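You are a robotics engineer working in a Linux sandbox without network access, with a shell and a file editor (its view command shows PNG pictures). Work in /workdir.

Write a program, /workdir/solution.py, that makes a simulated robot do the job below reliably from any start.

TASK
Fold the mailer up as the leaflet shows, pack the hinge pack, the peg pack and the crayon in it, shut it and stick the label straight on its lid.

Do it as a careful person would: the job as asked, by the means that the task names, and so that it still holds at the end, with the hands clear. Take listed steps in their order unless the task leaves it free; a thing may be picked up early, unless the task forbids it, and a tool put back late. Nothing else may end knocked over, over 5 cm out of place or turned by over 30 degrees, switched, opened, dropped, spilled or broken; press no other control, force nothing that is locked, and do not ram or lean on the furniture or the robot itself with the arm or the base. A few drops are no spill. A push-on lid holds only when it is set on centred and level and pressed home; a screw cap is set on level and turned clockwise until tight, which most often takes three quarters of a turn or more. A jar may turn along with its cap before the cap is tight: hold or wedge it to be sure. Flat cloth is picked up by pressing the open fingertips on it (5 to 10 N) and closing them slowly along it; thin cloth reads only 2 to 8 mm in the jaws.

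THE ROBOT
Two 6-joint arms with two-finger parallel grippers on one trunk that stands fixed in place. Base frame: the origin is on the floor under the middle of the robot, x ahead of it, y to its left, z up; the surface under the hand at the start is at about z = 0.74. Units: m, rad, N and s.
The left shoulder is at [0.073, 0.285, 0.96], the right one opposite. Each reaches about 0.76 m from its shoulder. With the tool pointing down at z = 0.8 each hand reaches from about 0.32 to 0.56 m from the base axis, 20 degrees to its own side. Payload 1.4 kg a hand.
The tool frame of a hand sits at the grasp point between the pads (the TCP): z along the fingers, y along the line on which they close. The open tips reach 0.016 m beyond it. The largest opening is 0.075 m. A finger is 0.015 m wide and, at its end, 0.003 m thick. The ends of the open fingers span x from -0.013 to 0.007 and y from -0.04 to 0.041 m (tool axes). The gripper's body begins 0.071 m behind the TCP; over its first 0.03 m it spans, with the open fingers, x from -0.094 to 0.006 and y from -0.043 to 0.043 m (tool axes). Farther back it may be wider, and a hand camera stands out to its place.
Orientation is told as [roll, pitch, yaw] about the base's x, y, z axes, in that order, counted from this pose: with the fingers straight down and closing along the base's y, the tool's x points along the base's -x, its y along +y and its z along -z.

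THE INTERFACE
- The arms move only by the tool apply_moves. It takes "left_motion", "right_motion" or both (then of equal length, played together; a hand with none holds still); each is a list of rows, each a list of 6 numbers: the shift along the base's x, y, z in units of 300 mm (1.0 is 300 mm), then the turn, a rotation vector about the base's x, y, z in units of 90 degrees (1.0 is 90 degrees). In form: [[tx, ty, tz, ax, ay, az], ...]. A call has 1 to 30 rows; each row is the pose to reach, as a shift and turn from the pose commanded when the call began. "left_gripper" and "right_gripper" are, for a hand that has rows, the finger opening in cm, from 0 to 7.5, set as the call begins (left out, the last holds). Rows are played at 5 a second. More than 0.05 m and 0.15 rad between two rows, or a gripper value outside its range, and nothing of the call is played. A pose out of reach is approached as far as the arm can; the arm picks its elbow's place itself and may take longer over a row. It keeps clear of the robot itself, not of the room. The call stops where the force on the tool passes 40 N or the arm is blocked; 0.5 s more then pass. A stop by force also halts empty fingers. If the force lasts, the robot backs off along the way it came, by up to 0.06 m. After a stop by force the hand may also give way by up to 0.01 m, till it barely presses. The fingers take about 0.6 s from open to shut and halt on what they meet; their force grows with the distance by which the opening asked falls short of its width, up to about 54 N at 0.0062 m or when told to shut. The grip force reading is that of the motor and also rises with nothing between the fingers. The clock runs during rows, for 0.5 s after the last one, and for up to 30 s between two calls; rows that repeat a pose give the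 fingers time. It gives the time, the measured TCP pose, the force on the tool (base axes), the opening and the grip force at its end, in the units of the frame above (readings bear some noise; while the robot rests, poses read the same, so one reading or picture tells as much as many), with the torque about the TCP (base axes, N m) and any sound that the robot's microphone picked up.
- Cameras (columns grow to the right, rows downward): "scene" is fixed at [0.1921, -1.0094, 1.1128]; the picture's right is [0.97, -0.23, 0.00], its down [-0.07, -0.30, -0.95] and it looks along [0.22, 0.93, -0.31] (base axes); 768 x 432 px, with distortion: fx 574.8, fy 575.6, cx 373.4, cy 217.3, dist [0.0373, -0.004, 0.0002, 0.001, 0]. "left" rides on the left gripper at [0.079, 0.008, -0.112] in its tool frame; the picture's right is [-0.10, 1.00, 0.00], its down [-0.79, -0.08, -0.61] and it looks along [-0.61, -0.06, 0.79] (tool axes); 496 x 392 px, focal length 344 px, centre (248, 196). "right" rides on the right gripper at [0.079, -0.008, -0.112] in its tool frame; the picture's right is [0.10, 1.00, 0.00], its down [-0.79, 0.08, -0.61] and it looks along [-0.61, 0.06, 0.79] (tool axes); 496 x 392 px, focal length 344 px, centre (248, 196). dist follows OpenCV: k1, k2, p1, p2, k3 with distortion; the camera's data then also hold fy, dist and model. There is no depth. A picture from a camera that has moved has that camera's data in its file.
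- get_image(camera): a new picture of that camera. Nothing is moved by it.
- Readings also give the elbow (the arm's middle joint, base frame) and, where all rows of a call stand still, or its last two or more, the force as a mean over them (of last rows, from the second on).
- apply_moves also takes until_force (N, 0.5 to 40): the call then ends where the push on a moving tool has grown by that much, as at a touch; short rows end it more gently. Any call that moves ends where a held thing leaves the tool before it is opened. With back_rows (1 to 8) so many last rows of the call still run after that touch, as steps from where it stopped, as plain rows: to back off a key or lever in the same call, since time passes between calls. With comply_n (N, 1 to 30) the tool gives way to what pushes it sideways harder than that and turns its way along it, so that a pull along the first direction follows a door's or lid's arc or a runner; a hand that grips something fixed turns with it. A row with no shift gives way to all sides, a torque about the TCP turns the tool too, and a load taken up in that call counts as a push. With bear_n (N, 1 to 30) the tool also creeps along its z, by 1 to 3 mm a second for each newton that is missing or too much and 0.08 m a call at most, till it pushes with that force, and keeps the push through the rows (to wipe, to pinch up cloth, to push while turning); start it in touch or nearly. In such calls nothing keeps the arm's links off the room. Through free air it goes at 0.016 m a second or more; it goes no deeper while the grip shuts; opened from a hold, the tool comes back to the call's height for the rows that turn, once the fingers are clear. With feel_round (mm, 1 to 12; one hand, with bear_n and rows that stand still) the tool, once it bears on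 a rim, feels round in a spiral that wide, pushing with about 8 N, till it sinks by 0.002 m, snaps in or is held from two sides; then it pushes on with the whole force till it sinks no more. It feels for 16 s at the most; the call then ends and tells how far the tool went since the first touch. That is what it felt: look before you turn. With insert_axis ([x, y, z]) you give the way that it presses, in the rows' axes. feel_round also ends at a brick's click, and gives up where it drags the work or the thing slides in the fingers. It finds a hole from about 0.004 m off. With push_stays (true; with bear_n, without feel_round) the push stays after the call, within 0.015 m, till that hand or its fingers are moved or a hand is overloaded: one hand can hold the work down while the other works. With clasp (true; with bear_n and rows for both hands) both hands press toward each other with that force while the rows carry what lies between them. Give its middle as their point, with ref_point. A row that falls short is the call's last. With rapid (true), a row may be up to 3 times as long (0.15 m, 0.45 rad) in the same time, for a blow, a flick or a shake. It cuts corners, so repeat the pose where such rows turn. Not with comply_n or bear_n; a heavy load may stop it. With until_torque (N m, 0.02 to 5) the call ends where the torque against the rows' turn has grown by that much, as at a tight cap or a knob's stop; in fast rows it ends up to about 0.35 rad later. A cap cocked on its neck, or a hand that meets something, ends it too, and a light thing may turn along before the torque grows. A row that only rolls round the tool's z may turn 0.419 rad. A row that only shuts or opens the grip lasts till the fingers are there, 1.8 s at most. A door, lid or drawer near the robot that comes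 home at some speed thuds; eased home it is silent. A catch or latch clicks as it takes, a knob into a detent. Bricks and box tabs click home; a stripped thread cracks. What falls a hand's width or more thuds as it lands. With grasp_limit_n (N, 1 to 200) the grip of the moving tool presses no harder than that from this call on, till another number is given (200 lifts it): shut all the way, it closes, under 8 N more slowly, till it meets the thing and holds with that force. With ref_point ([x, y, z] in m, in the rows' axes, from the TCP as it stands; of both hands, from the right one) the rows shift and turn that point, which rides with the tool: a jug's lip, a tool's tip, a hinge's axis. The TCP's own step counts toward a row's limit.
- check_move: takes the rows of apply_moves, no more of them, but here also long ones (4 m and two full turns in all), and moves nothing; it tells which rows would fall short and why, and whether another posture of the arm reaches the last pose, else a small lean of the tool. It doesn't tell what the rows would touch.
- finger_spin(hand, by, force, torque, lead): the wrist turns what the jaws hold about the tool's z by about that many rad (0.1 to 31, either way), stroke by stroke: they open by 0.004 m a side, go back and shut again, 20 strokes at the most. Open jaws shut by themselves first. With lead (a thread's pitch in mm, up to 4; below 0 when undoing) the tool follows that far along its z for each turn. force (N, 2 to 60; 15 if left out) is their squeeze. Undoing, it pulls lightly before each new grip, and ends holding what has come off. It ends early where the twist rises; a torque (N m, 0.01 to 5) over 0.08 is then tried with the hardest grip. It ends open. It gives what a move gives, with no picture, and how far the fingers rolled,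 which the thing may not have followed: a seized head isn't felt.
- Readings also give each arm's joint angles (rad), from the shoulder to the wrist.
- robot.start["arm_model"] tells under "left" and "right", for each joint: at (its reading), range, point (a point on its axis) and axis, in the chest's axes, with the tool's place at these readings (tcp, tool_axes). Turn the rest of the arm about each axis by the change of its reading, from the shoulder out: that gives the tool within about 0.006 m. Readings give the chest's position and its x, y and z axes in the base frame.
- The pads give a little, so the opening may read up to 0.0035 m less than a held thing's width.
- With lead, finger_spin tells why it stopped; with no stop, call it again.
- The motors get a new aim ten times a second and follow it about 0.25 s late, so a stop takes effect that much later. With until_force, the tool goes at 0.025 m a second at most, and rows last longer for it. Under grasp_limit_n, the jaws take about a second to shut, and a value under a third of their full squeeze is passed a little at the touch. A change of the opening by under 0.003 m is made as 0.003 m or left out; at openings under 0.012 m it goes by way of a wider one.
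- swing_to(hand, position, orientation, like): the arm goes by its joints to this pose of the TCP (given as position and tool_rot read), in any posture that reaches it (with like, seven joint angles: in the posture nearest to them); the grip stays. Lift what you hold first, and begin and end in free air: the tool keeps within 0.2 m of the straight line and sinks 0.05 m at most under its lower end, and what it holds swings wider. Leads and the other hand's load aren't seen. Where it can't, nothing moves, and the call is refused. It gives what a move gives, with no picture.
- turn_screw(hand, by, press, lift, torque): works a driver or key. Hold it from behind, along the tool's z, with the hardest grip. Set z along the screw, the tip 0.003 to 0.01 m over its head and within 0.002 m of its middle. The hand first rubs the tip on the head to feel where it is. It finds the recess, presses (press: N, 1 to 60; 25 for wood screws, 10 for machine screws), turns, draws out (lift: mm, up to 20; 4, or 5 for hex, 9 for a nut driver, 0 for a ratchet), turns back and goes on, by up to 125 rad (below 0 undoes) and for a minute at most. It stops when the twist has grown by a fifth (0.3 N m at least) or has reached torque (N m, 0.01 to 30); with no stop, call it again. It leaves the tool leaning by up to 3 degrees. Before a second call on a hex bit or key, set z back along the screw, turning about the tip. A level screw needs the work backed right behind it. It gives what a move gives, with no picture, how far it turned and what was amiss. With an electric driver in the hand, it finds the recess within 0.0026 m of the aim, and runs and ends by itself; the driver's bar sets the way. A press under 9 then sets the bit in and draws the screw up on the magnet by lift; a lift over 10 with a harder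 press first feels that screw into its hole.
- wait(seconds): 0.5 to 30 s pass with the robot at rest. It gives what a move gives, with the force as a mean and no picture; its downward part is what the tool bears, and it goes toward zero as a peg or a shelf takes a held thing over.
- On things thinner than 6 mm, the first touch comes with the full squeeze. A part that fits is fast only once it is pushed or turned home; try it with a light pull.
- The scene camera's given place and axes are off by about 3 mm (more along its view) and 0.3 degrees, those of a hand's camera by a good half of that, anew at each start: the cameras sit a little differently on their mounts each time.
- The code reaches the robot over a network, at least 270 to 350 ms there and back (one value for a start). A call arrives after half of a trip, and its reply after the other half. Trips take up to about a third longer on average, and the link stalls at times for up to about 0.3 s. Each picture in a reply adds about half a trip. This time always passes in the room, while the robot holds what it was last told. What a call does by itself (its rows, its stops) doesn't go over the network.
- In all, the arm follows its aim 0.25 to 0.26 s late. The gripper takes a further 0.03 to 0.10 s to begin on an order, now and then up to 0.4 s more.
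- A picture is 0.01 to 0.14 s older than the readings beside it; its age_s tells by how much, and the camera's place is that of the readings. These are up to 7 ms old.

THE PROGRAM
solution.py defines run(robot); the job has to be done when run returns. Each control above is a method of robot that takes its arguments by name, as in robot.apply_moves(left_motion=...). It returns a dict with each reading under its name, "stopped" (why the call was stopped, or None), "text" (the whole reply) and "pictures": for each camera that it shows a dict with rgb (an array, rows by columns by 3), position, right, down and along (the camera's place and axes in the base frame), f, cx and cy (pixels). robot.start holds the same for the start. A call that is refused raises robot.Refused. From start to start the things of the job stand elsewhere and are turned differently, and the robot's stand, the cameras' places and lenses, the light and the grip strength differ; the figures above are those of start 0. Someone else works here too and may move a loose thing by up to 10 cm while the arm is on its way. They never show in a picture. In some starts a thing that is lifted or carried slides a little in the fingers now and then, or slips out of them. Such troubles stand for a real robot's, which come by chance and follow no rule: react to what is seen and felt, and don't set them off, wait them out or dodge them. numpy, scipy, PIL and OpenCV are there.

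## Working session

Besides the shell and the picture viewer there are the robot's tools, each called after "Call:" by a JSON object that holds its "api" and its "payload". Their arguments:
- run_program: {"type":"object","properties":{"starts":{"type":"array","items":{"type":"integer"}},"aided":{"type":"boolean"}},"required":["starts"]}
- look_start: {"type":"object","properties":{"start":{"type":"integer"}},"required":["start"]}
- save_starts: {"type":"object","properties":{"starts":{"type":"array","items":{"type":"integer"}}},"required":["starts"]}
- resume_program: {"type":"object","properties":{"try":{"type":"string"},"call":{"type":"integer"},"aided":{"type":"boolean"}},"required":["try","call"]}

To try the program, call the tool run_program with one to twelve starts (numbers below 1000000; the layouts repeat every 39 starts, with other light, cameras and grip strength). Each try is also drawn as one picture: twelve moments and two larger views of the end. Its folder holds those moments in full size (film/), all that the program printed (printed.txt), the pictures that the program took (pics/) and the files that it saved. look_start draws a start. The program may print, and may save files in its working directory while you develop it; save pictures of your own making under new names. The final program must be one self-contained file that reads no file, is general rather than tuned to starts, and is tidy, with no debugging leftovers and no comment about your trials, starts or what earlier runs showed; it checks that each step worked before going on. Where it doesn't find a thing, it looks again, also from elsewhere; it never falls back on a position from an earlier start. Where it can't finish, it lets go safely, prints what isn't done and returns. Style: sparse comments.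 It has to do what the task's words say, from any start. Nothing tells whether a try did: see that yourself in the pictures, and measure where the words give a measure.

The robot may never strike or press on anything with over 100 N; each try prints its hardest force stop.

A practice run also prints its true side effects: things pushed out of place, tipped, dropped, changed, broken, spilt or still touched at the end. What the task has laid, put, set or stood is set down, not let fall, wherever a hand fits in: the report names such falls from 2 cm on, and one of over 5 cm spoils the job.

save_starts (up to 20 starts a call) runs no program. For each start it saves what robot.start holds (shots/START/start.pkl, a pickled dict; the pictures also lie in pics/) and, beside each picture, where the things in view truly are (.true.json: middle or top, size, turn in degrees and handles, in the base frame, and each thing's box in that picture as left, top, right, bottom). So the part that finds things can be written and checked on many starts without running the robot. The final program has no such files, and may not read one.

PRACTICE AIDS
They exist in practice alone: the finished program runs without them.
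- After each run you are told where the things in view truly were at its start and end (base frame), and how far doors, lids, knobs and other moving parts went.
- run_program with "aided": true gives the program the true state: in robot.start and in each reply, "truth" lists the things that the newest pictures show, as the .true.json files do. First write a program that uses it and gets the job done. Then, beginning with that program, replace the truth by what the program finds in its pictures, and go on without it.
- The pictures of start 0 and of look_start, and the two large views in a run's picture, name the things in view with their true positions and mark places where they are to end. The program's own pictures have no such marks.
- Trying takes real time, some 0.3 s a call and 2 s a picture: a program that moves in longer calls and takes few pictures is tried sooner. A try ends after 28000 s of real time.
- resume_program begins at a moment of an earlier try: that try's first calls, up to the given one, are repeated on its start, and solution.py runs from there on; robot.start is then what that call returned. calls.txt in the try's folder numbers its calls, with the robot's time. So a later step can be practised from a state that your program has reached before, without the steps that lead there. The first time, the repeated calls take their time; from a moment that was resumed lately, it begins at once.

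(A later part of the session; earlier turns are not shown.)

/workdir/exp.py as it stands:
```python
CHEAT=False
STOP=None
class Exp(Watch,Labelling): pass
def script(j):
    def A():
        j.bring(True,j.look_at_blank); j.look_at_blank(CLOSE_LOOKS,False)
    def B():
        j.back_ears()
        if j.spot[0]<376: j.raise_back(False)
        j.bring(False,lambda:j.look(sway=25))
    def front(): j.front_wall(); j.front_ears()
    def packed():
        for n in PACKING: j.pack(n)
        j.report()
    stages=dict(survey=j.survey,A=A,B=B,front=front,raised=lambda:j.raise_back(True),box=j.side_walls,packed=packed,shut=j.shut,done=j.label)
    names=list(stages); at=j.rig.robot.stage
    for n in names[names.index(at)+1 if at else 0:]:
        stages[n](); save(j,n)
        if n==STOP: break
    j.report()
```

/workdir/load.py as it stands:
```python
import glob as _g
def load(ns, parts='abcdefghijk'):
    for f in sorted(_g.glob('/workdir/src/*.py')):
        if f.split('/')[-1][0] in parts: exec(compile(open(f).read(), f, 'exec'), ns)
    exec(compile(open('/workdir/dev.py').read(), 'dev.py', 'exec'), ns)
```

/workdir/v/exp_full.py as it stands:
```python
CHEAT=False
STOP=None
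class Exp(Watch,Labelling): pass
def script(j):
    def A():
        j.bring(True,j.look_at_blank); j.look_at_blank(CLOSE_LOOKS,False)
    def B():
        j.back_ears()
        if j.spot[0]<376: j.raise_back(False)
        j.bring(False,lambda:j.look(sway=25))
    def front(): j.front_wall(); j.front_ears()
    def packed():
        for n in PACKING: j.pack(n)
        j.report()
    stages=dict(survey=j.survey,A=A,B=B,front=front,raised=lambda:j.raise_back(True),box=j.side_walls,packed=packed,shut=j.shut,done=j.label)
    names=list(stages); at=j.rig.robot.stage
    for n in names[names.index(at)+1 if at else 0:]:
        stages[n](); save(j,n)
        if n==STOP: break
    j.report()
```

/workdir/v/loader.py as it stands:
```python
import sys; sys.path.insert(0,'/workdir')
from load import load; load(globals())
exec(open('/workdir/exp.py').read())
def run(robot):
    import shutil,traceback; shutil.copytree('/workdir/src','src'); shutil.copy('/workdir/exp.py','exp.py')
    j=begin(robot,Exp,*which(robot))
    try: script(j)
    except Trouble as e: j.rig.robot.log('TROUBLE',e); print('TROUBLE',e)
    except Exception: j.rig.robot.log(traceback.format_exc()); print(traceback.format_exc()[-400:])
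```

View /workdir/v/inbox.png

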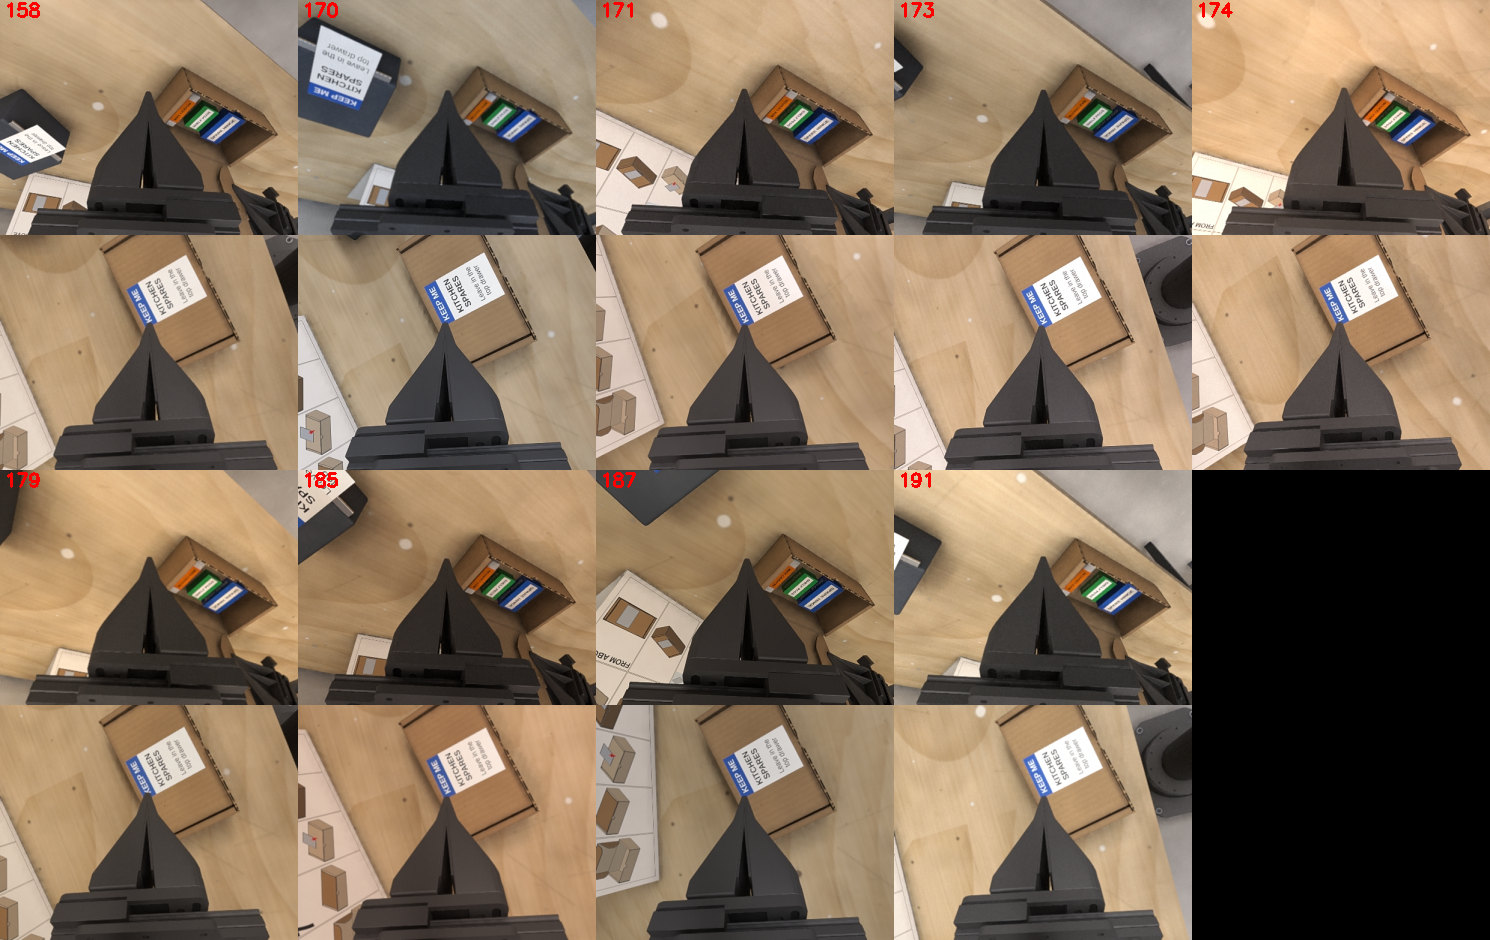

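```bash
cd /workdir && cp v/loader.py solution.py && cp v/exp_full.py exp.py
```

```text
(no output)
```

Call:
{"api": "run_program", "payload": {"starts": [171,195,201,202,203,204,206,207,211], "aided": true}}

```text
start 171: the program ran to its end; ended at 1105 s after 439 calls; force stops 0; side effects: none; picture: runs/071_start171/film.png
truly, at the start (base frame, m): mailer middle [0.321, -0.134, 0.741], turned -56.0 degrees; hinge pack middle [0.264, 0.242, 0.75], turned -115.0 degrees; mailer inside top [0.324, -0.132, 0.743], turned -56.0 degrees; peg pack middle [0.325, 0.14, 0.749], turned 20.0 degrees; crayon middle [0.21, -0.445, 0.749], turned -103.0 degrees; label middle [0.338, -0.409, 0.815], turned -111.0 degrees; mailer left back ear middle [0.323, 0.01, 0.741], turned to 0.0 degrees (shut 90.0, open 0.0); mailer left wall top middle [0.232, -0.001, 0.741], turned to 0.0 degrees (shut 90.0, open 0.0); mailer left inner wall middle [0.215, 0.025, 0.741], turned to 0.0 degrees (shut 90.0, open 0.0); mailer left outer wall middle [0.25, -0.028, 0.741], turned to -0.0 degrees (shut 90.0, open 0.0); mailer right front ear middle [0.319, -0.278, 0.741], turned to -0.0 degrees (shut 90.0, open 0.0); mailer front wall middle [0.252, -0.18, 0.741], turned to 0.0 degrees (shut 90.0, open 0.0); mailer left lid wing middle [0.398, 0.048, 0.741], turned to 0.0 degrees (shut 90.0, open 0.0); label feeder middle [0.373, -0.423, 0.777], turned -111.0 degrees; mailer left front ear middle [0.187, -0.081, 0.741], turned to -0.0 degrees (shut 90.0, open 0.0); mailer right outer wall middle [0.391, -0.24, 0.741], turned to -0.0 degrees (shut 90.0, open 0.0)
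truly, at the end (base frame, m): label middle [0.421, -0.01, 0.799], turned -85.0 degrees; label feeder middle [0.373, -0.423, 0.777], turned -111.0 degrees; mailer left wall top middle [0.413, 0.087, 0.799], turned to 92.6 degrees (shut 90.0, open 0.0); mailer left outer wall middle [0.413, 0.091, 0.771], turned to 89.5 degrees (shut 90.0, open 0.0); mailer right wall top middle [0.434, -0.102, 0.8], turned to 82.6 degrees (shut 90.0, open 0.0); mailer left inner wall middle [0.414, 0.084, 0.771], turned to 86.7 degrees (shut 90.0, open 0.0); mailer left lid wing middle [0.415, 0.074, 0.777], turned to 103.2 degrees (shut 90.0, open 0.0); mailer right outer wall middle [0.434, -0.105, 0.771], turned to 89.6 degrees (shut 90.0, open 0.0); mailer right inner wall middle [0.433, -0.098, 0.772], turned to 96.7 degrees (shut 90.0, open 0.0); mailer right lid wing middle [0.433, -0.089, 0.776], turned to 102.9 degrees (shut 90.0, open 0.0); mailer front wall middle [0.369, -0.013, 0.77], turned to 89.3 degrees (shut 90.0, open 0.0); mailer tuck flap middle [0.372, -0.013, 0.769], turned to 88.1 degrees (shut 90.0, open 0.0); mailer lid middle [0.424, -0.007, 0.797], turned to 91.5 degrees (shut 90.0, open 0.0); mailer back wall middle [0.477, -0.002, 0.771], turned to 91.1 degrees (shut 90.0, open 0.0)
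truly, parts that move: mailer left back ear turns from 90 (shut) to 0 (open) degrees: 0 at the start, 0 to 161.8 on the way, 89.5 at the end; mailer left wall top turns from 90 (shut) to 0 (open) degrees: 0 at the start, -0.1 to 98 on the way, 92.6 at the end; mailer left inner wall turns from 90 (shut) to 0 (open) degrees: 0 at the start, 0 to 109.2 on the way, 86.7 at the end; mailer left outer wall turns from 90 (shut) to 0 (open) degrees: -0 at the start, -0.2 to 90.4 on the way, 89.5 at the end; mailer right front ear turns from 90 (shut) to 0 (open) degrees: -0 at the start, -17.7 to 152 on the way, 89.5 at the end; mailer front wall turns from 90 (shut) to 0 (open) degrees: 0 at the start, 0 to 142.7 on the way, 89.3 at the end; mailer left lid wing turns from 90 (shut) to 0 (open) degrees: 0 at the start, 0 to 172 on the way, 103.2 at the end; mailer left front ear turns from 90 (shut) to 0 (open) degrees: -0 at the start, -17.7 to 150.9 on the way, 89.5 at the end
The label lies 3 mm from the middle of the lid, turned by 1 degrees.

start 195: the program ran to its end; ended at 1065 s after 421 calls; force stops 0; side effects: none; picture: runs/071_start195/film.png
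truly, at the start (base frame, m): mailer middle [0.314, -0.171, 0.741], turned -84.0 degrees; hinge pack middle [0.344, 0.247, 0.75], turned 154.0 degrees; mailer inside top [0.318, -0.17, 0.743], turned -84.0 degrees; peg pack middle [0.405, 0.156, 0.749], turned -87.0 degrees; crayon middle [0.357, -0.486, 0.749], turned -55.0 degrees; label middle [0.534, -0.447, 0.815], turned -121.0 degrees; mailer left inner wall middle [0.292, 0.02, 0.741], turned to 0.0 degrees (shut 90.0, open 0.0); mailer right wall top middle [0.332, -0.329, 0.741], turned to 0.0 degrees (shut 90.0, open 0.0); mailer right outer wall middle [0.328, -0.297, 0.741], turned to -0.0 degrees (shut 90.0, open 0.0); mailer right inner wall middle [0.336, -0.361, 0.741], turned to 0.0 degrees (shut 90.0, open 0.0); mailer left wall top middle [0.296, -0.012, 0.741], turned to 0.0 degrees (shut 90.0, open 0.0); mailer left outer wall middle [0.3, -0.044, 0.741], turned to -0.0 degrees (shut 90.0, open 0.0); mailer right front ear middle [0.246, -0.298, 0.741], turned to -0.0 degrees (shut 90.0, open 0.0); mailer left front ear middle [0.219, -0.062, 0.741], turned to -0.0 degrees (shut 90.0, open 0.0); mailer right back ear middle [0.408, -0.279, 0.741], turned to 0.0 degrees (shut 90.0, open 0.0); mailer left back ear middle [0.382, -0.044, 0.741], turned to 0.0 degrees (shut 90.0, open 0.0)
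truly, at the end (base frame, m): label middle [0.428, 0.001, 0.799], turned -84.0 degrees; mailer left wall top middle [0.42, 0.098, 0.8], turned to 86.5 degrees (shut 90.0, open 0.0); mailer right wall top middle [0.438, -0.092, 0.8], turned to 81.7 degrees (shut 90.0, open 0.0); mailer left outer wall middle [0.419, 0.101, 0.771], turned to 89.5 degrees (shut 90.0, open 0.0); mailer left inner wall middle [0.42, 0.094, 0.771], turned to 92.8 degrees (shut 90.0, open 0.0); mailer right outer wall middle [0.438, -0.095, 0.771], turned to 89.6 degrees (shut 90.0, open 0.0); mailer left lid wing middle [0.422, 0.085, 0.777], turned to 103.3 degrees (shut 90.0, open 0.0); mailer right inner wall middle [0.438, -0.088, 0.772], turned to 97.5 degrees (shut 90.0, open 0.0); label feeder middle [0.566, -0.466, 0.777], turned -122.0 degrees; mailer front wall middle [0.375, -0.002, 0.77], turned to 89.4 degrees (shut 90.0, open 0.0); mailer tuck flap middle [0.378, -0.002, 0.769], turned to 88.1 degrees (shut 90.0, open 0.0); mailer lid middle [0.429, 0.003, 0.797], turned to 91.5 degrees (shut 90.0, open 0.0); mailer back wall middle [0.482, 0.008, 0.771], turned to 91.0 degrees (shut 90.0, open 0.0)
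truly, parts that move: mailer left inner wall turns from 90 (shut) to 0 (open) degrees: 0 at the start, -0.2 to 113.3 on the way, 92.8 at the end; mailer right wall top turns from 90 (shut) to 0 (open) degrees: 0 at the start, -0.9 to 94.2 on the way, 81.7 at the end; mailer right outer wall turns from 90 (shut) to 0 (open) degrees: -0 at the start, -0.9 to 90.4 on the way, 89.6 at the end; mailer right inner wall turns from 90 (shut) to 0 (open) degrees: 0 at the start, -0.9 to 112.3 on the way, 97.5 at the end; mailer left wall top turns from 90 (shut) to 0 (open) degrees: 0 at the start, -0.1 to 98 on the way, 86.5 at the end; mailer left outer wall turns from 90 (shut) to 0 (open) degrees: -0 at the start, -0.3 to 90.4 on the way, 89.5 at the end; mailer right front ear turns from 90 (shut) to 0 (open) degrees: -0 at the start, -17.2 to 151.6 on the way, 89.5 at the end; mailer left front ear turns from 90 (shut) to 0 (open) degrees: -0 at the start, -17.2 to 151.4 on the way, 89.5 at the end
The label lies 3 mm from the middle of the lid, turned by 0 degrees.

start 201: the program ran to its end; ended at 1157 s after 442 calls; force stops 0; side effects: none; picture: runs/071_start201/film.png
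truly, at the start (base frame, m): mailer middle [0.494, -0.043, 0.741], turned 102.0 degrees; hinge pack middle [0.26, 0.227, 0.75], turned 172.0 degrees; mailer inside top [0.49, -0.044, 0.743], turned 102.0 degrees; peg pack middle [0.447, 0.23, 0.749], turned -144.0 degrees; crayon middle [0.365, -0.281, 0.749], turned -72.0 degrees; label middle [0.315, -0.43, 0.815], turned -91.0 degrees; mailer right lid wing middle [0.31, 0.029, 0.741], turned to 0.0 degrees (shut 90.0, open 0.0); mailer right back ear middle [0.39, 0.056, 0.741], turned to 0.0 degrees (shut 90.0, open 0.0); mailer left lid wing middle [0.355, -0.183, 0.741], turned to 0.0 degrees (shut 90.0, open 0.0); mailer right wall top middle [0.461, 0.114, 0.741], turned to 0.0 degrees (shut 90.0, open 0.0); mailer right inner wall middle [0.455, 0.145, 0.741], turned to 0.0 degrees (shut 90.0, open 0.0); mailer right outer wall middle [0.468, 0.082, 0.741], turned to -0.0 degrees (shut 90.0, open 0.0); mailer lid middle [0.333, -0.077, 0.741], turned to -0.0 degrees (shut 90.0, open 0.0); mailer left back ear middle [0.438, -0.176, 0.741], turned to 0.0 degrees (shut 90.0, open 0.0); mailer back wall middle [0.413, -0.06, 0.741], turned to -0.0 degrees (shut 90.0, open 0.0); mailer tuck flap middle [0.257, -0.093, 0.741], turned to -0.0 degrees (shut 90.0, open 0.0)
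truly, at the end (base frame, m): label middle [0.421, -0.004, 0.799], turned -80.0 degrees; label feeder middle [0.353, -0.43, 0.777], turned -91.0 degrees; mailer left wall top middle [0.408, 0.088, 0.8], turned to 89.2 degrees (shut 90.0, open 0.0); mailer left outer wall middle [0.408, 0.091, 0.771], turned to 89.5 degrees (shut 90.0, open 0.0); mailer right wall top middle [0.441, -0.099, 0.8], turned to 80.7 degrees (shut 90.0, open 0.0); mailer left inner wall middle [0.409, 0.084, 0.771], turned to 90.1 degrees (shut 90.0, open 0.0); mailer left lid wing middle [0.411, 0.075, 0.777], turned to 103.2 degrees (shut 90.0, open 0.0); mailer right outer wall middle [0.441, -0.103, 0.771], turned to 89.6 degrees (shut 90.0, open 0.0); mailer right inner wall middle [0.44, -0.096, 0.772], turned to 98.5 degrees (shut 90.0, open 0.0); mailer right lid wing middle [0.439, -0.087, 0.776], turned to 102.9 degrees (shut 90.0, open 0.0); mailer front wall middle [0.371, -0.015, 0.77], turned to 89.4 degrees (shut 90.0, open 0.0); mailer tuck flap middle [0.374, -0.014, 0.769], turned to 88.1 degrees (shut 90.0, open 0.0); mailer lid middle [0.425, -0.006, 0.797], turned to 91.5 degrees (shut 90.0, open 0.0); mailer back wall middle [0.477, 0.003, 0.771], turned to 91.0 degrees (shut 90.0, open 0.0)
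truly, parts that move: mailer right lid wing turns from 90 (shut) to 0 (open) degrees: 0 at the start, 0 to 172 on the way, 102.9 at the end; mailer right back ear turns from 90 (shut) to 0 (open) degrees: 0 at the start, 0 to 165.7 on the way, 89.5 at the end; mailer left lid wing turns from 90 (shut) to 0 (open) degrees: 0 at the start, 0 to 172 on the way, 103.2 at the end; mailer right wall top turns from 90 (shut) to 0 (open) degrees: 0 at the start, -1.6 to 96.7 on the way, 80.7 at the end; mailer right inner wall turns from 90 (shut) to 0 (open) degrees: 0 at the start, -1.5 to 112.3 on the way, 98.5 at the end; mailer right outer wall turns from 90 (shut) to 0 (open) degrees: -0 at the start, -1.3 to 90.4 on the way, 89.6 at the end; mailer lid turns from 90 (shut) to 0 (open) degrees: -0 at the start, -1.5 to 91.5 on the way, 91.5 at the end; mailer left back ear turns from 90 (shut) to 0 (open) degrees: 0 at the start, 0 to 159 on the way, 89.5 at the end
The label lies 5 mm from the middle of the lid, turned by 0 degrees.

start 202: the program ran to its end; ended at 1011 s after 409 calls; force stops 0; side effects: none; picture: runs/071_start202/film.png
truly, at the start (base frame, m): mailer middle [0.403, -0.098, 0.741], turned -94.0 degrees; hinge pack middle [0.328, 0.165, 0.75], turned -69.0 degrees; mailer inside top [0.407, -0.099, 0.743], turned -94.0 degrees; peg pack middle [0.464, 0.249, 0.749], turned 127.0 degrees; crayon middle [0.336, -0.391, 0.749], turned 167.0 degrees; label middle [0.568, -0.381, 0.815], turned -106.0 degrees; mailer left front ear middle [0.33, 0.026, 0.741], turned to -0.0 degrees (shut 90.0, open 0.0); mailer left inner wall middle [0.417, 0.093, 0.741], turned to 0.0 degrees (shut 90.0, open 0.0); mailer left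 wall top middle [0.415, 0.061, 0.741], turned to 0.0 degrees (shut 90.0, open 0.0); mailer left outer wall middle [0.412, 0.029, 0.741], turned to -0.0 degrees (shut 90.0, open 0.0); mailer right front ear middle [0.312, -0.21, 0.741], turned to -0.0 degrees (shut 90.0, open 0.0); mailer right outer wall middle [0.393, -0.225, 0.741], turned to -0.0 degrees (shut 90.0, open 0.0); mailer right wall top middle [0.391, -0.258, 0.741], turned to 0.0 degrees (shut 90.0, open 0.0); mailer right inner wall middle [0.388, -0.289, 0.741], turned to 0.0 degrees (shut 90.0, open 0.0); mailer front wall middle [0.32, -0.092, 0.741], turned to 0.0 degrees (shut 90.0, open 0.0); mailer right back ear middle [0.475, -0.223, 0.741], turned to 0.0 degrees (shut 90.0, open 0.0)
truly, at the end (base frame, m): label middle [0.442, -0.013, 0.799], turned -84.0 degrees; mailer left wall top middle [0.427, 0.085, 0.8], turned to 86.9 degrees (shut 90.0, open 0.0); mailer right wall top middle [0.452, -0.104, 0.8], turned to 82.1 degrees (shut 90.0, open 0.0); mailer left outer wall middle [0.426, 0.088, 0.771], turned to 89.5 degrees (shut 90.0, open 0.0); mailer right outer wall middle [0.453, -0.107, 0.771], turned to 89.6 degrees (shut 90.0, open 0.0); mailer left inner wall middle [0.427, 0.081, 0.771], turned to 92.4 degrees (shut 90.0, open 0.0); mailer right inner wall middle [0.452, -0.1, 0.772], turned to 97.1 degrees (shut 90.0, open 0.0); mailer left lid wing middle [0.429, 0.072, 0.777], turned to 103.2 degrees (shut 90.0, open 0.0); label feeder middle [0.605, -0.392, 0.777], turned -106.0 degrees; mailer front wall middle [0.386, -0.017, 0.77], turned to 89.4 degrees (shut 90.0, open 0.0); mailer tuck flap middle [0.389, -0.017, 0.769], turned to 88.0 degrees (shut 90.0, open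 0.0); mailer lid middle [0.44, -0.01, 0.797], turned to 91.5 degrees (shut 90.0, open 0.0); mailer back wall middle [0.492, -0.003, 0.771], turned to 91.0 degrees (shut 90.0, open 0.0)
truly, parts that move: mailer left front ear turns from 90 (shut) to 0 (open) degrees: -0 at the start, -15.9 to 151.6 on the way, 89.5 at the end; mailer left inner wall turns from 90 (shut) to 0 (open) degrees: 0 at the start, -0.8 to 109.7 on the way, 92.4 at the end; mailer left wall top turns from 90 (shut) to 0 (open) degrees: 0 at the start, -0.8 to 98.1 on the way, 86.9 at the end; mailer left outer wall turns from 90 (shut) to 0 (open) degrees: -0 at the start, -0.5 to 90.4 on the way, 89.5 at the end; mailer right front ear turns from 90 (shut) to 0 (open) degrees: -0 at the start, -15.9 to 151.1 on the way, 89.5 at the end; mailer right outer wall turns from 90 (shut) to 0 (open) degrees: -0 at the start, -0.8 to 90.4 on the way, 89.6 at the end; mailer right wall top turns from 90 (shut) to 0 (open) degrees: 0 at the start, -0.5 to 92.6 on the way, 82.1 at the end; mailer right inner wall turns from 90 (shut) to 0 (open) degrees: 0 at the start, -0.5 to 112.3 on the way, 97.1 at the end
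The label lies 3 mm from the middle of the lid, turned by 1 degrees.

start 203: the program ran to its end; ended at 1195 s after 470 calls; force stops 0; side effects: none; picture: runs/071_start203/film.png
truly, at the start (base frame, m): mailer middle [0.268, -0.084, 0.741], turned -79.0 degrees; hinge pack middle [0.253, 0.305, 0.75], turned 94.0 degrees; mailer inside top [0.272, -0.083, 0.743], turned -79.0 degrees; peg pack middle [0.338, 0.158, 0.749], turned -141.0 degrees; crayon middle [0.524, -0.271, 0.749], turned -171.0 degrees; label middle [0.362, -0.424, 0.815], turned -109.0 degrees; mailer left outer wall middle [0.245, 0.041, 0.741], turned to -0.0 degrees (shut 90.0, open 0.0); mailer left wall top middle [0.239, 0.073, 0.741], turned to 0.0 degrees (shut 90.0, open 0.0); mailer left back ear middle [0.327, 0.048, 0.741], turned to 0.0 degrees (shut 90.0, open 0.0); mailer left inner wall middle [0.233, 0.104, 0.741], turned to 0.0 degrees (shut 90.0, open 0.0); label feeder middle [0.398, -0.437, 0.777], turned -109.0 degrees; mailer right inner wall middle [0.304, -0.272, 0.741], turned to 0.0 degrees (shut 90.0, open 0.0); mailer right wall top middle [0.298, -0.241, 0.741], turned to 0.0 degrees (shut 90.0, open 0.0); mailer left front ear middle [0.166, 0.018, 0.741], turned to -0.0 degrees (shut 90.0, open 0.0); mailer right outer wall middle [0.292, -0.209, 0.741], turned to -0.0 degrees (shut 90.0, open 0.0); mailer right back ear middle [0.371, -0.185, 0.741], turned to 0.0 degrees (shut 90.0, open 0.0)
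truly, at the end (base frame, m): label middle [0.431, -0.002, 0.799], turned -82.0 degrees; label feeder middle [0.398, -0.436, 0.777], turned -109.0 degrees; mailer left wall top middle [0.415, 0.091, 0.8], turned to 90.1 degrees (shut 90.0, open 0.0); mailer right wall top middle [0.446, -0.097, 0.8], turned to 84.4 degrees (shut 90.0, open 0.0); mailer left outer wall middle [0.415, 0.094, 0.771], turned to 89.5 degrees (shut 90.0, open 0.0); mailer left inner wall middle [0.416, 0.087, 0.771], turned to 89.2 degrees (shut 90.0, open 0.0); mailer right outer wall middle [0.447, -0.101, 0.771], turned to 89.5 degrees (shut 90.0, open 0.0); mailer right inner wall middle [0.446, -0.094, 0.772], turned to 94.9 degrees (shut 90.0, open 0.0); mailer left lid wing middle [0.418, 0.078, 0.777], turned to 103.2 degrees (shut 90.0, open 0.0); mailer right lid wing middle [0.445, -0.084, 0.776], turned to 102.9 degrees (shut 90.0, open 0.0); mailer front wall middle [0.377, -0.012, 0.77], turned to 89.4 degrees (shut 90.0, open 0.0); mailer tuck flap middle [0.38, -0.012, 0.769], turned to 88.0 degrees (shut 90.0, open 0.0); mailer lid middle [0.431, -0.003, 0.797], turned to 91.5 degrees (shut 90.0, open 0.0); mailer back wall middle [0.483, 0.005, 0.771], turned to 91.0 degrees (shut 90.0, open 0.0); leaflet middle [0.701, -0.209, 0.873], turned -97.0 degrees
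truly, parts that move: mailer left outer wall turns from 90 (shut) to 0 (open) degrees: -0 at the start, -0.5 to 90.4 on the way, 89.5 at the end; mailer left wall top turns from 90 (shut) to 0 (open) degrees: 0 at the start, -0.5 to 98 on the way, 90.1 at the end; mailer left back ear turns from 90 (shut) to 0 (open) degrees: 0 at the start, 0 to 162.3 on the way, 89.5 at the end; mailer left inner wall turns from 90 (shut) to 0 (open) degrees: 0 at the start, -0.5 to 108.5 on the way, 89.2 at the end; mailer right inner wall turns from 90 (shut) to 0 (open) degrees: 0 at the start, -1.1 to 108.2 on the way, 94.9 at the end; mailer right wall top turns from 90 (shut) to 0 (open) degrees: 0 at the start, -1.2 to 95.3 on the way, 84.4 at the end; mailer left front ear turns from 90 (shut) to 0 (open) degrees: -0 at the start, -17.4 to 151 on the way, 89.5 at the end; mailer right outer wall turns from 90 (shut) to 0 (open) degrees: -0 at the start, -1.1 to 90.4 on the way, 89.5 at the end
The label lies 1 mm from the middle of the lid, turned by 1 degrees.

start 204: the program ran to its end; ended at 1117 s after 426 calls; force stops 0; side effects: none; picture: runs/071_start204/film.png
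truly, at the start (base frame, m): mailer middle [0.452, -0.063, 0.741], turned -105.0 degrees; hinge pack middle [0.505, 0.195, 0.75], turned 85.0 degrees; mailer inside top [0.456, -0.065, 0.743], turned -105.0 degrees; peg pack middle [0.314, 0.05, 0.749], turned 123.0 degrees; crayon middle [0.356, -0.451, 0.749], turned -77.0 degrees; label middle [0.596, -0.441, 0.815], turned -68.0 degrees; mailer right inner wall middle [0.402, -0.248, 0.741], turned to 0.0 degrees (shut 90.0, open 0.0); mailer right wall top middle [0.41, -0.218, 0.741], turned to 0.0 degrees (shut 90.0, open 0.0); mailer right front ear middle [0.342, -0.156, 0.741], turned to -0.0 degrees (shut 90.0, open 0.0); mailer right outer wall middle [0.418, -0.186, 0.741], turned to -0.0 degrees (shut 90.0, open 0.0); mailer right back ear middle [0.5, -0.199, 0.741], turned to 0.0 degrees (shut 90.0, open 0.0); mailer front wall middle [0.372, -0.042, 0.741], turned to 0.0 degrees (shut 90.0, open 0.0); mailer right lid wing middle [0.583, -0.211, 0.741], turned to 0.0 degrees (shut 90.0, open 0.0); mailer back wall middle [0.532, -0.085, 0.741], turned to -0.0 degrees (shut 90.0, open 0.0); label feeder middle [0.631, -0.427, 0.777], turned -68.0 degrees; mailer lid middle [0.611, -0.107, 0.741], turned to -0.0 degrees (shut 90.0, open 0.0)
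truly, at the end (base frame, m): label middle [0.401, 0.0, 0.799], turned -94.0 degrees; mailer right wall top middle [0.397, -0.094, 0.8], turned to 80.7 degrees (shut 90.0, open 0.0); mailer right outer wall middle [0.397, -0.097, 0.771], turned to 89.6 degrees (shut 90.0, open 0.0); mailer left wall top middle [0.403, 0.096, 0.8], turned to 86.4 degrees (shut 90.0, open 0.0); mailer right inner wall middle [0.397, -0.09, 0.772], turned to 98.5 degrees (shut 90.0, open 0.0); mailer left outer wall middle [0.403, 0.1, 0.771], turned to 89.5 degrees (shut 90.0, open 0.0); mailer left inner wall middle [0.403, 0.093, 0.771], turned to 92.9 degrees (shut 90.0, open 0.0); mailer left lid wing middle [0.404, 0.083, 0.777], turned to 103.2 degrees (shut 90.0, open 0.0); mailer lid middle [0.401, 0.001, 0.797], turned to 91.5 degrees (shut 90.0, open 0.0); mailer front wall middle [0.346, 0.003, 0.77], turned to 89.4 degrees (shut 90.0, open 0.0); mailer tuck flap middle [0.349, 0.003, 0.769], turned to 88.1 degrees (shut 90.0, open 0.0); label feeder middle [0.631, -0.427, 0.777], turned -68.0 degrees; mailer back wall middle [0.454, 0.0, 0.771], turned to 91.1 degrees (shut 90.0, open 0.0)
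truly, parts that move: mailer right inner wall turns from 90 (shut) to 0 (open) degrees: 0 at the start, -0.1 to 111.7 on the way, 98.5 at the end; mailer right wall top turns from 90 (shut) to 0 (open) degrees: 0 at the start, -0.1 to 91.8 on the way, 80.7 at the end; mailer right front ear turns from 90 (shut) to 0 (open) degrees: -0 at the start, -14.6 to 151.6 on the way, 89.5 at the end; mailer right outer wall turns from 90 (shut) to 0 (open) degrees: -0 at the start, -0.6 to 90.4 on the way, 89.6 at the end; mailer right back ear turns from 90 (shut) to 0 (open) degrees: 0 at the start, 0 to 163.2 on the way, 89.5 at the end; mailer front wall turns from 90 (shut) to 0 (open) degrees: 0 at the start, 0 to 141.8 on the way, 89.4 at the end; mailer right lid wing turns from 90 (shut) to 0 (open) degrees: 0 at the start, 0 to 172 on the way, 103.1 at the end; mailer back wall turns from 90 (shut) to 0 (open) degrees: -0 at the start, -0 to 91.3 on the way, 91.1 at the end
The label lies 2 mm from the middle of the lid, turned by 2 degrees.

start 206: the program ran to its end; ended at 1120 s after 430 calls; force stops 1, the hardest at 40 N; side effects: none; picture: runs/071_start206/film.png
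truly, at the start (base frame, m): mailer middle [0.441, -0.125, 0.741], turned 151.0 degrees; hinge pack middle [0.272, 0.152, 0.75], turned -179.0 degrees; mailer inside top [0.439, -0.128, 0.743], turned 151.0 degrees; peg pack middle [0.545, 0.113, 0.749], turned -95.0 degrees; crayon middle [0.323, -0.477, 0.749], turned -2.0 degrees; label middle [0.53, -0.344, 0.815], turned -120.0 degrees; mailer right inner wall middle [0.274, -0.031, 0.741], turned to 0.0 degrees (shut 90.0, open 0.0); mailer lid middle [0.36, -0.268, 0.741], turned to -0.0 degrees (shut 90.0, open 0.0); mailer right lid wing middle [0.265, -0.216, 0.741], turned to 0.0 degrees (shut 90.0, open 0.0); mailer right wall top middle [0.302, -0.046, 0.741], turned to 0.0 degrees (shut 90.0, open 0.0); mailer tuck flap middle [0.322, -0.336, 0.741], turned to -0.0 degrees (shut 90.0, open 0.0); mailer right outer wall middle [0.33, -0.062, 0.741], turned to -0.0 degrees (shut 90.0, open 0.0); mailer right front ear middle [0.378, 0.004, 0.741], turned to -0.0 degrees (shut 90.0, open 0.0); mailer back wall middle [0.4, -0.197, 0.741], turned to -0.0 degrees (shut 90.0, open 0.0); mailer right back ear middle [0.297, -0.138, 0.741], turned to 0.0 degrees (shut 90.0, open 0.0); mailer left lid wing middle [0.454, -0.322, 0.741], turned to 0.0 degrees (shut 90.0, open 0.0)
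truly, at the end (base frame, m): label middle [0.436, 0.025, 0.799], turned -82.0 degrees; mailer left wall top middle [0.42, 0.118, 0.8], turned to 84.5 degrees (shut 90.0, open 0.0); mailer left outer wall middle [0.42, 0.121, 0.771], turned to 89.5 degrees (shut 90.0, open 0.0); label feeder middle [0.563, -0.363, 0.777], turned -120.0 degrees; mailer left inner wall middle [0.421, 0.114, 0.772], turned to 94.8 degrees (shut 90.0, open 0.0); mailer left lid wing middle [0.423, 0.105, 0.777], turned to 103.2 degrees (shut 90.0, open 0.0); mailer right wall top middle [0.45, -0.071, 0.8], turned to 84.7 degrees (shut 90.0, open 0.0); mailer right outer wall middle [0.451, -0.074, 0.771], turned to 89.5 degrees (shut 90.0, open 0.0); mailer right inner wall middle [0.449, -0.067, 0.772], turned to 94.5 degrees (shut 90.0, open 0.0); mailer right lid wing middle [0.449, -0.058, 0.776], turned to 103.2 degrees (shut 90.0, open 0.0); mailer lid middle [0.436, 0.024, 0.797], turned to 91.5 degrees (shut 90.0, open 0.0); mailer front wall middle [0.381, 0.015, 0.77], turned to 89.4 degrees (shut 90.0, open 0.0); mailer tuck flap middle [0.384, 0.015, 0.769], turned to 88.0 degrees (shut 90.0, open 0.0); mailer back wall middle [0.488, 0.032, 0.771], turned to 91.0 degrees (shut 90.0, open 0.0)
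truly, parts that move: mailer right inner wall turns from 90 (shut) to 0 (open) degrees: 0 at the start, 0 to 110.2 on the way, 94.5 at the end; mailer lid turns from 90 (shut) to 0 (open) degrees: -0 at the start, -1.5 to 91.5 on the way, 91.5 at the end; mailer right lid wing turns from 90 (shut) to 0 (open) degrees: 0 at the start, 0 to 172 on the way, 103.2 at the end; mailer right wall top turns from 90 (shut) to 0 (open) degrees: 0 at the start, -0.1 to 96.3 on the way, 84.7 at the end; mailer tuck flap turns from 90 (shut) to 0 (open) degrees: -0 at the start, -0.9 to 115.9 on the way, 88 at the end; mailer right outer wall turns from 90 (shut) to 0 (open) degrees: -0 at the start, -0.9 to 90.5 on the way, 89.5 at the end; mailer right front ear turns from 90 (shut) to 0 (open) degrees: -0 at the start, -23 to 150.9 on the way, 89.5 at the end; mailer back wall turns from 90 (shut) to 0 (open) degrees: -0 at the start, -0 to 91.3 on the way, 91 at the end
The label lies 1 mm from the middle of the lid, turned by 1 degrees.

start 207: the program ran to its end; ended at 914 s after 367 calls; force stops 0; side effects: none; picture: runs/071_start207/film.png
truly, at the start (base frame, m): mailer middle [0.475, -0.043, 0.741], turned -88.0 degrees; hinge pack middle [0.448, 0.385, 0.75], turned -35.0 degrees; mailer inside top [0.479, -0.043, 0.743], turned -88.0 degrees; peg pack middle [0.557, 0.298, 0.749], turned -153.0 degrees; crayon middle [0.42, -0.395, 0.749], turned -106.0 degrees; label middle [0.554, -0.29, 0.815], turned -95.0 degrees; mailer left front ear middle [0.388, 0.072, 0.741], turned to -0.0 degrees (shut 90.0, open 0.0); mailer left inner wall middle [0.467, 0.148, 0.741], turned to 0.0 degrees (shut 90.0, open 0.0); mailer left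 wall top middle [0.468, 0.117, 0.741], turned to 0.0 degrees (shut 90.0, open 0.0); mailer left outer wall middle [0.47, 0.084, 0.741], turned to -0.0 degrees (shut 90.0, open 0.0); mailer right front ear middle [0.399, -0.165, 0.741], turned to -0.0 degrees (shut 90.0, open 0.0); mailer front wall middle [0.392, -0.047, 0.741], turned to 0.0 degrees (shut 90.0, open 0.0); mailer right outer wall middle [0.481, -0.17, 0.741], turned to -0.0 degrees (shut 90.0, open 0.0); mailer right wall top middle [0.482, -0.203, 0.741], turned to 0.0 degrees (shut 90.0, open 0.0); mailer right inner wall middle [0.483, -0.234, 0.741], turned to 0.0 degrees (shut 90.0, open 0.0); mailer left back ear middle [0.551, 0.079, 0.741], turned to 0.0 degrees (shut 90.0, open 0.0)
truly, at the end (base frame, m): label middle [0.442, 0.014, 0.799], turned -84.0 degrees; mailer left wall top middle [0.43, 0.106, 0.8], turned to 85.2 degrees (shut 90.0, open 0.0); mailer left outer wall middle [0.43, 0.11, 0.771], turned to 89.5 degrees (shut 90.0, open 0.0); mailer left inner wall middle [0.431, 0.103, 0.772], turned to 94.0 degrees (shut 90.0, open 0.0); mailer left lid wing middle [0.433, 0.093, 0.777], turned to 103.3 degrees (shut 90.0, open 0.0); mailer right wall top middle [0.449, -0.083, 0.8], turned to 81.4 degrees (shut 90.0, open 0.0); mailer right outer wall middle [0.45, -0.086, 0.771], turned to 89.6 degrees (shut 90.0, open 0.0); mailer right inner wall middle [0.449, -0.079, 0.772], turned to 97.8 degrees (shut 90.0, open 0.0); label feeder middle [0.592, -0.293, 0.777], turned -95.0 degrees; mailer right lid wing middle [0.449, -0.07, 0.777], turned to 103.2 degrees (shut 90.0, open 0.0); mailer front wall middle [0.386, 0.006, 0.77], turned to 89.4 degrees (shut 90.0, open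 0.0); mailer tuck flap middle [0.389, 0.007, 0.769], turned to 88.0 degrees (shut 90.0, open 0.0); mailer lid middle [0.44, 0.012, 0.797], turned to 91.5 degrees (shut 90.0, open 0.0); mailer back wall middle [0.493, 0.017, 0.771], turned to 91.0 degrees (shut 90.0, open 0.0)
truly, parts that move: mailer left front ear turns from 90 (shut) to 0 (open) degrees: -0 at the start, -20.5 to 151.3 on the way, 89.5 at the end; mailer left inner wall turns from 90 (shut) to 0 (open) degrees: 0 at the start, -0.7 to 108.8 on the way, 94 at the end; mailer left wall top turns from 90 (shut) to 0 (open) degrees: 0 at the start, -0.7 to 98 on the way, 85.2 at the end; mailer left outer wall turns from 90 (shut) to 0 (open) degrees: -0 at the start, -0.5 to 90.4 on the way, 89.5 at the end; mailer right front ear turns from 90 (shut) to 0 (open) degrees: -0 at the start, -20.5 to 151.8 on the way, 89.5 at the end; mailer front wall turns from 90 (shut) to 0 (open) degrees: 0 at the start, 0 to 143.7 on the way, 89.4 at the end; mailer right outer wall turns from 90 (shut) to 0 (open) degrees: -0 at the start, -1 to 90.5 on the way, 89.6 at the end; mailer right wall top turns from 90 (shut) to 0 (open) degrees: 0 at the start, -0.6 to 96.8 on the way, 81.4 at the end
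The label lies 3 mm from the middle of the lid, turned by 1 degrees.

start 211: the program ran to its end; ended at 1092 s after 421 calls; force stops 0; side effects: none; picture: runs/071_start211/film.png
truly, at the start (base frame, m): mailer middle [0.315, -0.03, 0.741], turned -87.0 degrees; hinge pack middle [0.414, 0.279, 0.75], turned -88.0 degrees; mailer inside top [0.319, -0.03, 0.743], turned -87.0 degrees; peg pack middle [0.301, 0.314, 0.749], turned -92.0 degrees; crayon middle [0.527, -0.201, 0.749], turned -146.0 degrees; label middle [0.365, -0.317, 0.815], turned -120.0 degrees; mailer left inner wall middle [0.305, 0.161, 0.741], turned to 0.0 degrees (shut 90.0, open 0.0); mailer left wall top middle [0.307, 0.13, 0.741], turned to 0.0 degrees (shut 90.0, open 0.0); mailer left outer wall middle [0.308, 0.097, 0.741], turned to -0.0 degrees (shut 90.0, open 0.0); mailer left back ear middle [0.39, 0.093, 0.741], turned to 0.0 degrees (shut 90.0, open 0.0); label feeder middle [0.398, -0.336, 0.777], turned -120.0 degrees; mailer left lid wing middle [0.474, 0.087, 0.741], turned to 0.0 degrees (shut 90.0, open 0.0); mailer left front ear middle [0.227, 0.084, 0.741], turned to -0.0 degrees (shut 90.0, open 0.0); mailer back wall middle [0.398, -0.026, 0.741], turned to -0.0 degrees (shut 90.0, open 0.0); mailer lid middle [0.479, -0.021, 0.741], turned to -0.0 degrees (shut 90.0, open 0.0); mailer front wall middle [0.233, -0.034, 0.741], turned to -0.0 degrees (shut 90.0, open 0.0)
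truly, at the end (base frame, m): label middle [0.387, -0.012, 0.799], turned -93.0 degrees; label feeder middle [0.398, -0.336, 0.777], turned -120.0 degrees; mailer right wall top middle [0.381, -0.108, 0.8], turned to 80.1 degrees (shut 90.0, open 0.0); mailer right outer wall middle [0.381, -0.112, 0.771], turned to 89.6 degrees (shut 90.0, open 0.0); mailer right inner wall middle [0.381, -0.105, 0.772], turned to 99.1 degrees (shut 90.0, open 0.0); mailer left wall top middle [0.391, 0.082, 0.8], turned to 88.7 degrees (shut 90.0, open 0.0); mailer left outer wall middle [0.391, 0.085, 0.771], turned to 89.5 degrees (shut 90.0, open 0.0); mailer left inner wall middle [0.391, 0.078, 0.771], turned to 90.6 degrees (shut 90.0, open 0.0); mailer left lid wing middle [0.391, 0.069, 0.777], turned to 103.2 degrees (shut 90.0, open 0.0); mailer lid middle [0.386, -0.013, 0.797], turned to 91.5 degrees (shut 90.0, open 0.0); mailer front wall middle [0.332, -0.011, 0.77], turned to 89.4 degrees (shut 90.0, open 0.0); mailer tuck flap middle [0.335, -0.011, 0.769], turned to 88.1 degrees (shut 90.0, open 0.0); mailer back wall middle [0.439, -0.016, 0.771], turned to 91.0 degrees (shut 90.0, open 0.0)
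truly, parts that move: mailer left inner wall turns from 90 (shut) to 0 (open) degrees: 0 at the start, 0 to 108.7 on the way, 90.6 at the end; mailer left wall top turns from 90 (shut) to 0 (open) degrees: 0 at the start, -0.1 to 98.4 on the way, 88.7 at the end; mailer left outer wall turns from 90 (shut) to 0 (open) degrees: -0 at the start, -0 to 90.4 on the way, 89.5 at the end; mailer left back ear turns from 90 (shut) to 0 (open) degrees: 0 at the start, 0 to 161.7 on the way, 89.5 at the end; mailer left lid wing turns from 90 (shut) to 0 (open) degrees: 0 at the start, 0 to 172 on the way, 103.2 at the end; mailer left front ear turns from 90 (shut) to 0 (open) degrees: -0 at the start, -16.1 to 151 on the way, 89.5 at the end; mailer back wall turns from 90 (shut) to 0 (open) degrees: -0 at the start, -0 to 91.3 on the way, 91 at the end; mailer lid turns from 90 (shut) to 0 (open) degrees: -0 at the start, -1.6 to 91.5 on the way, 91.5 at the end
The label lies 1 mm from the middle of the lid, turned by 0 degrees.
```

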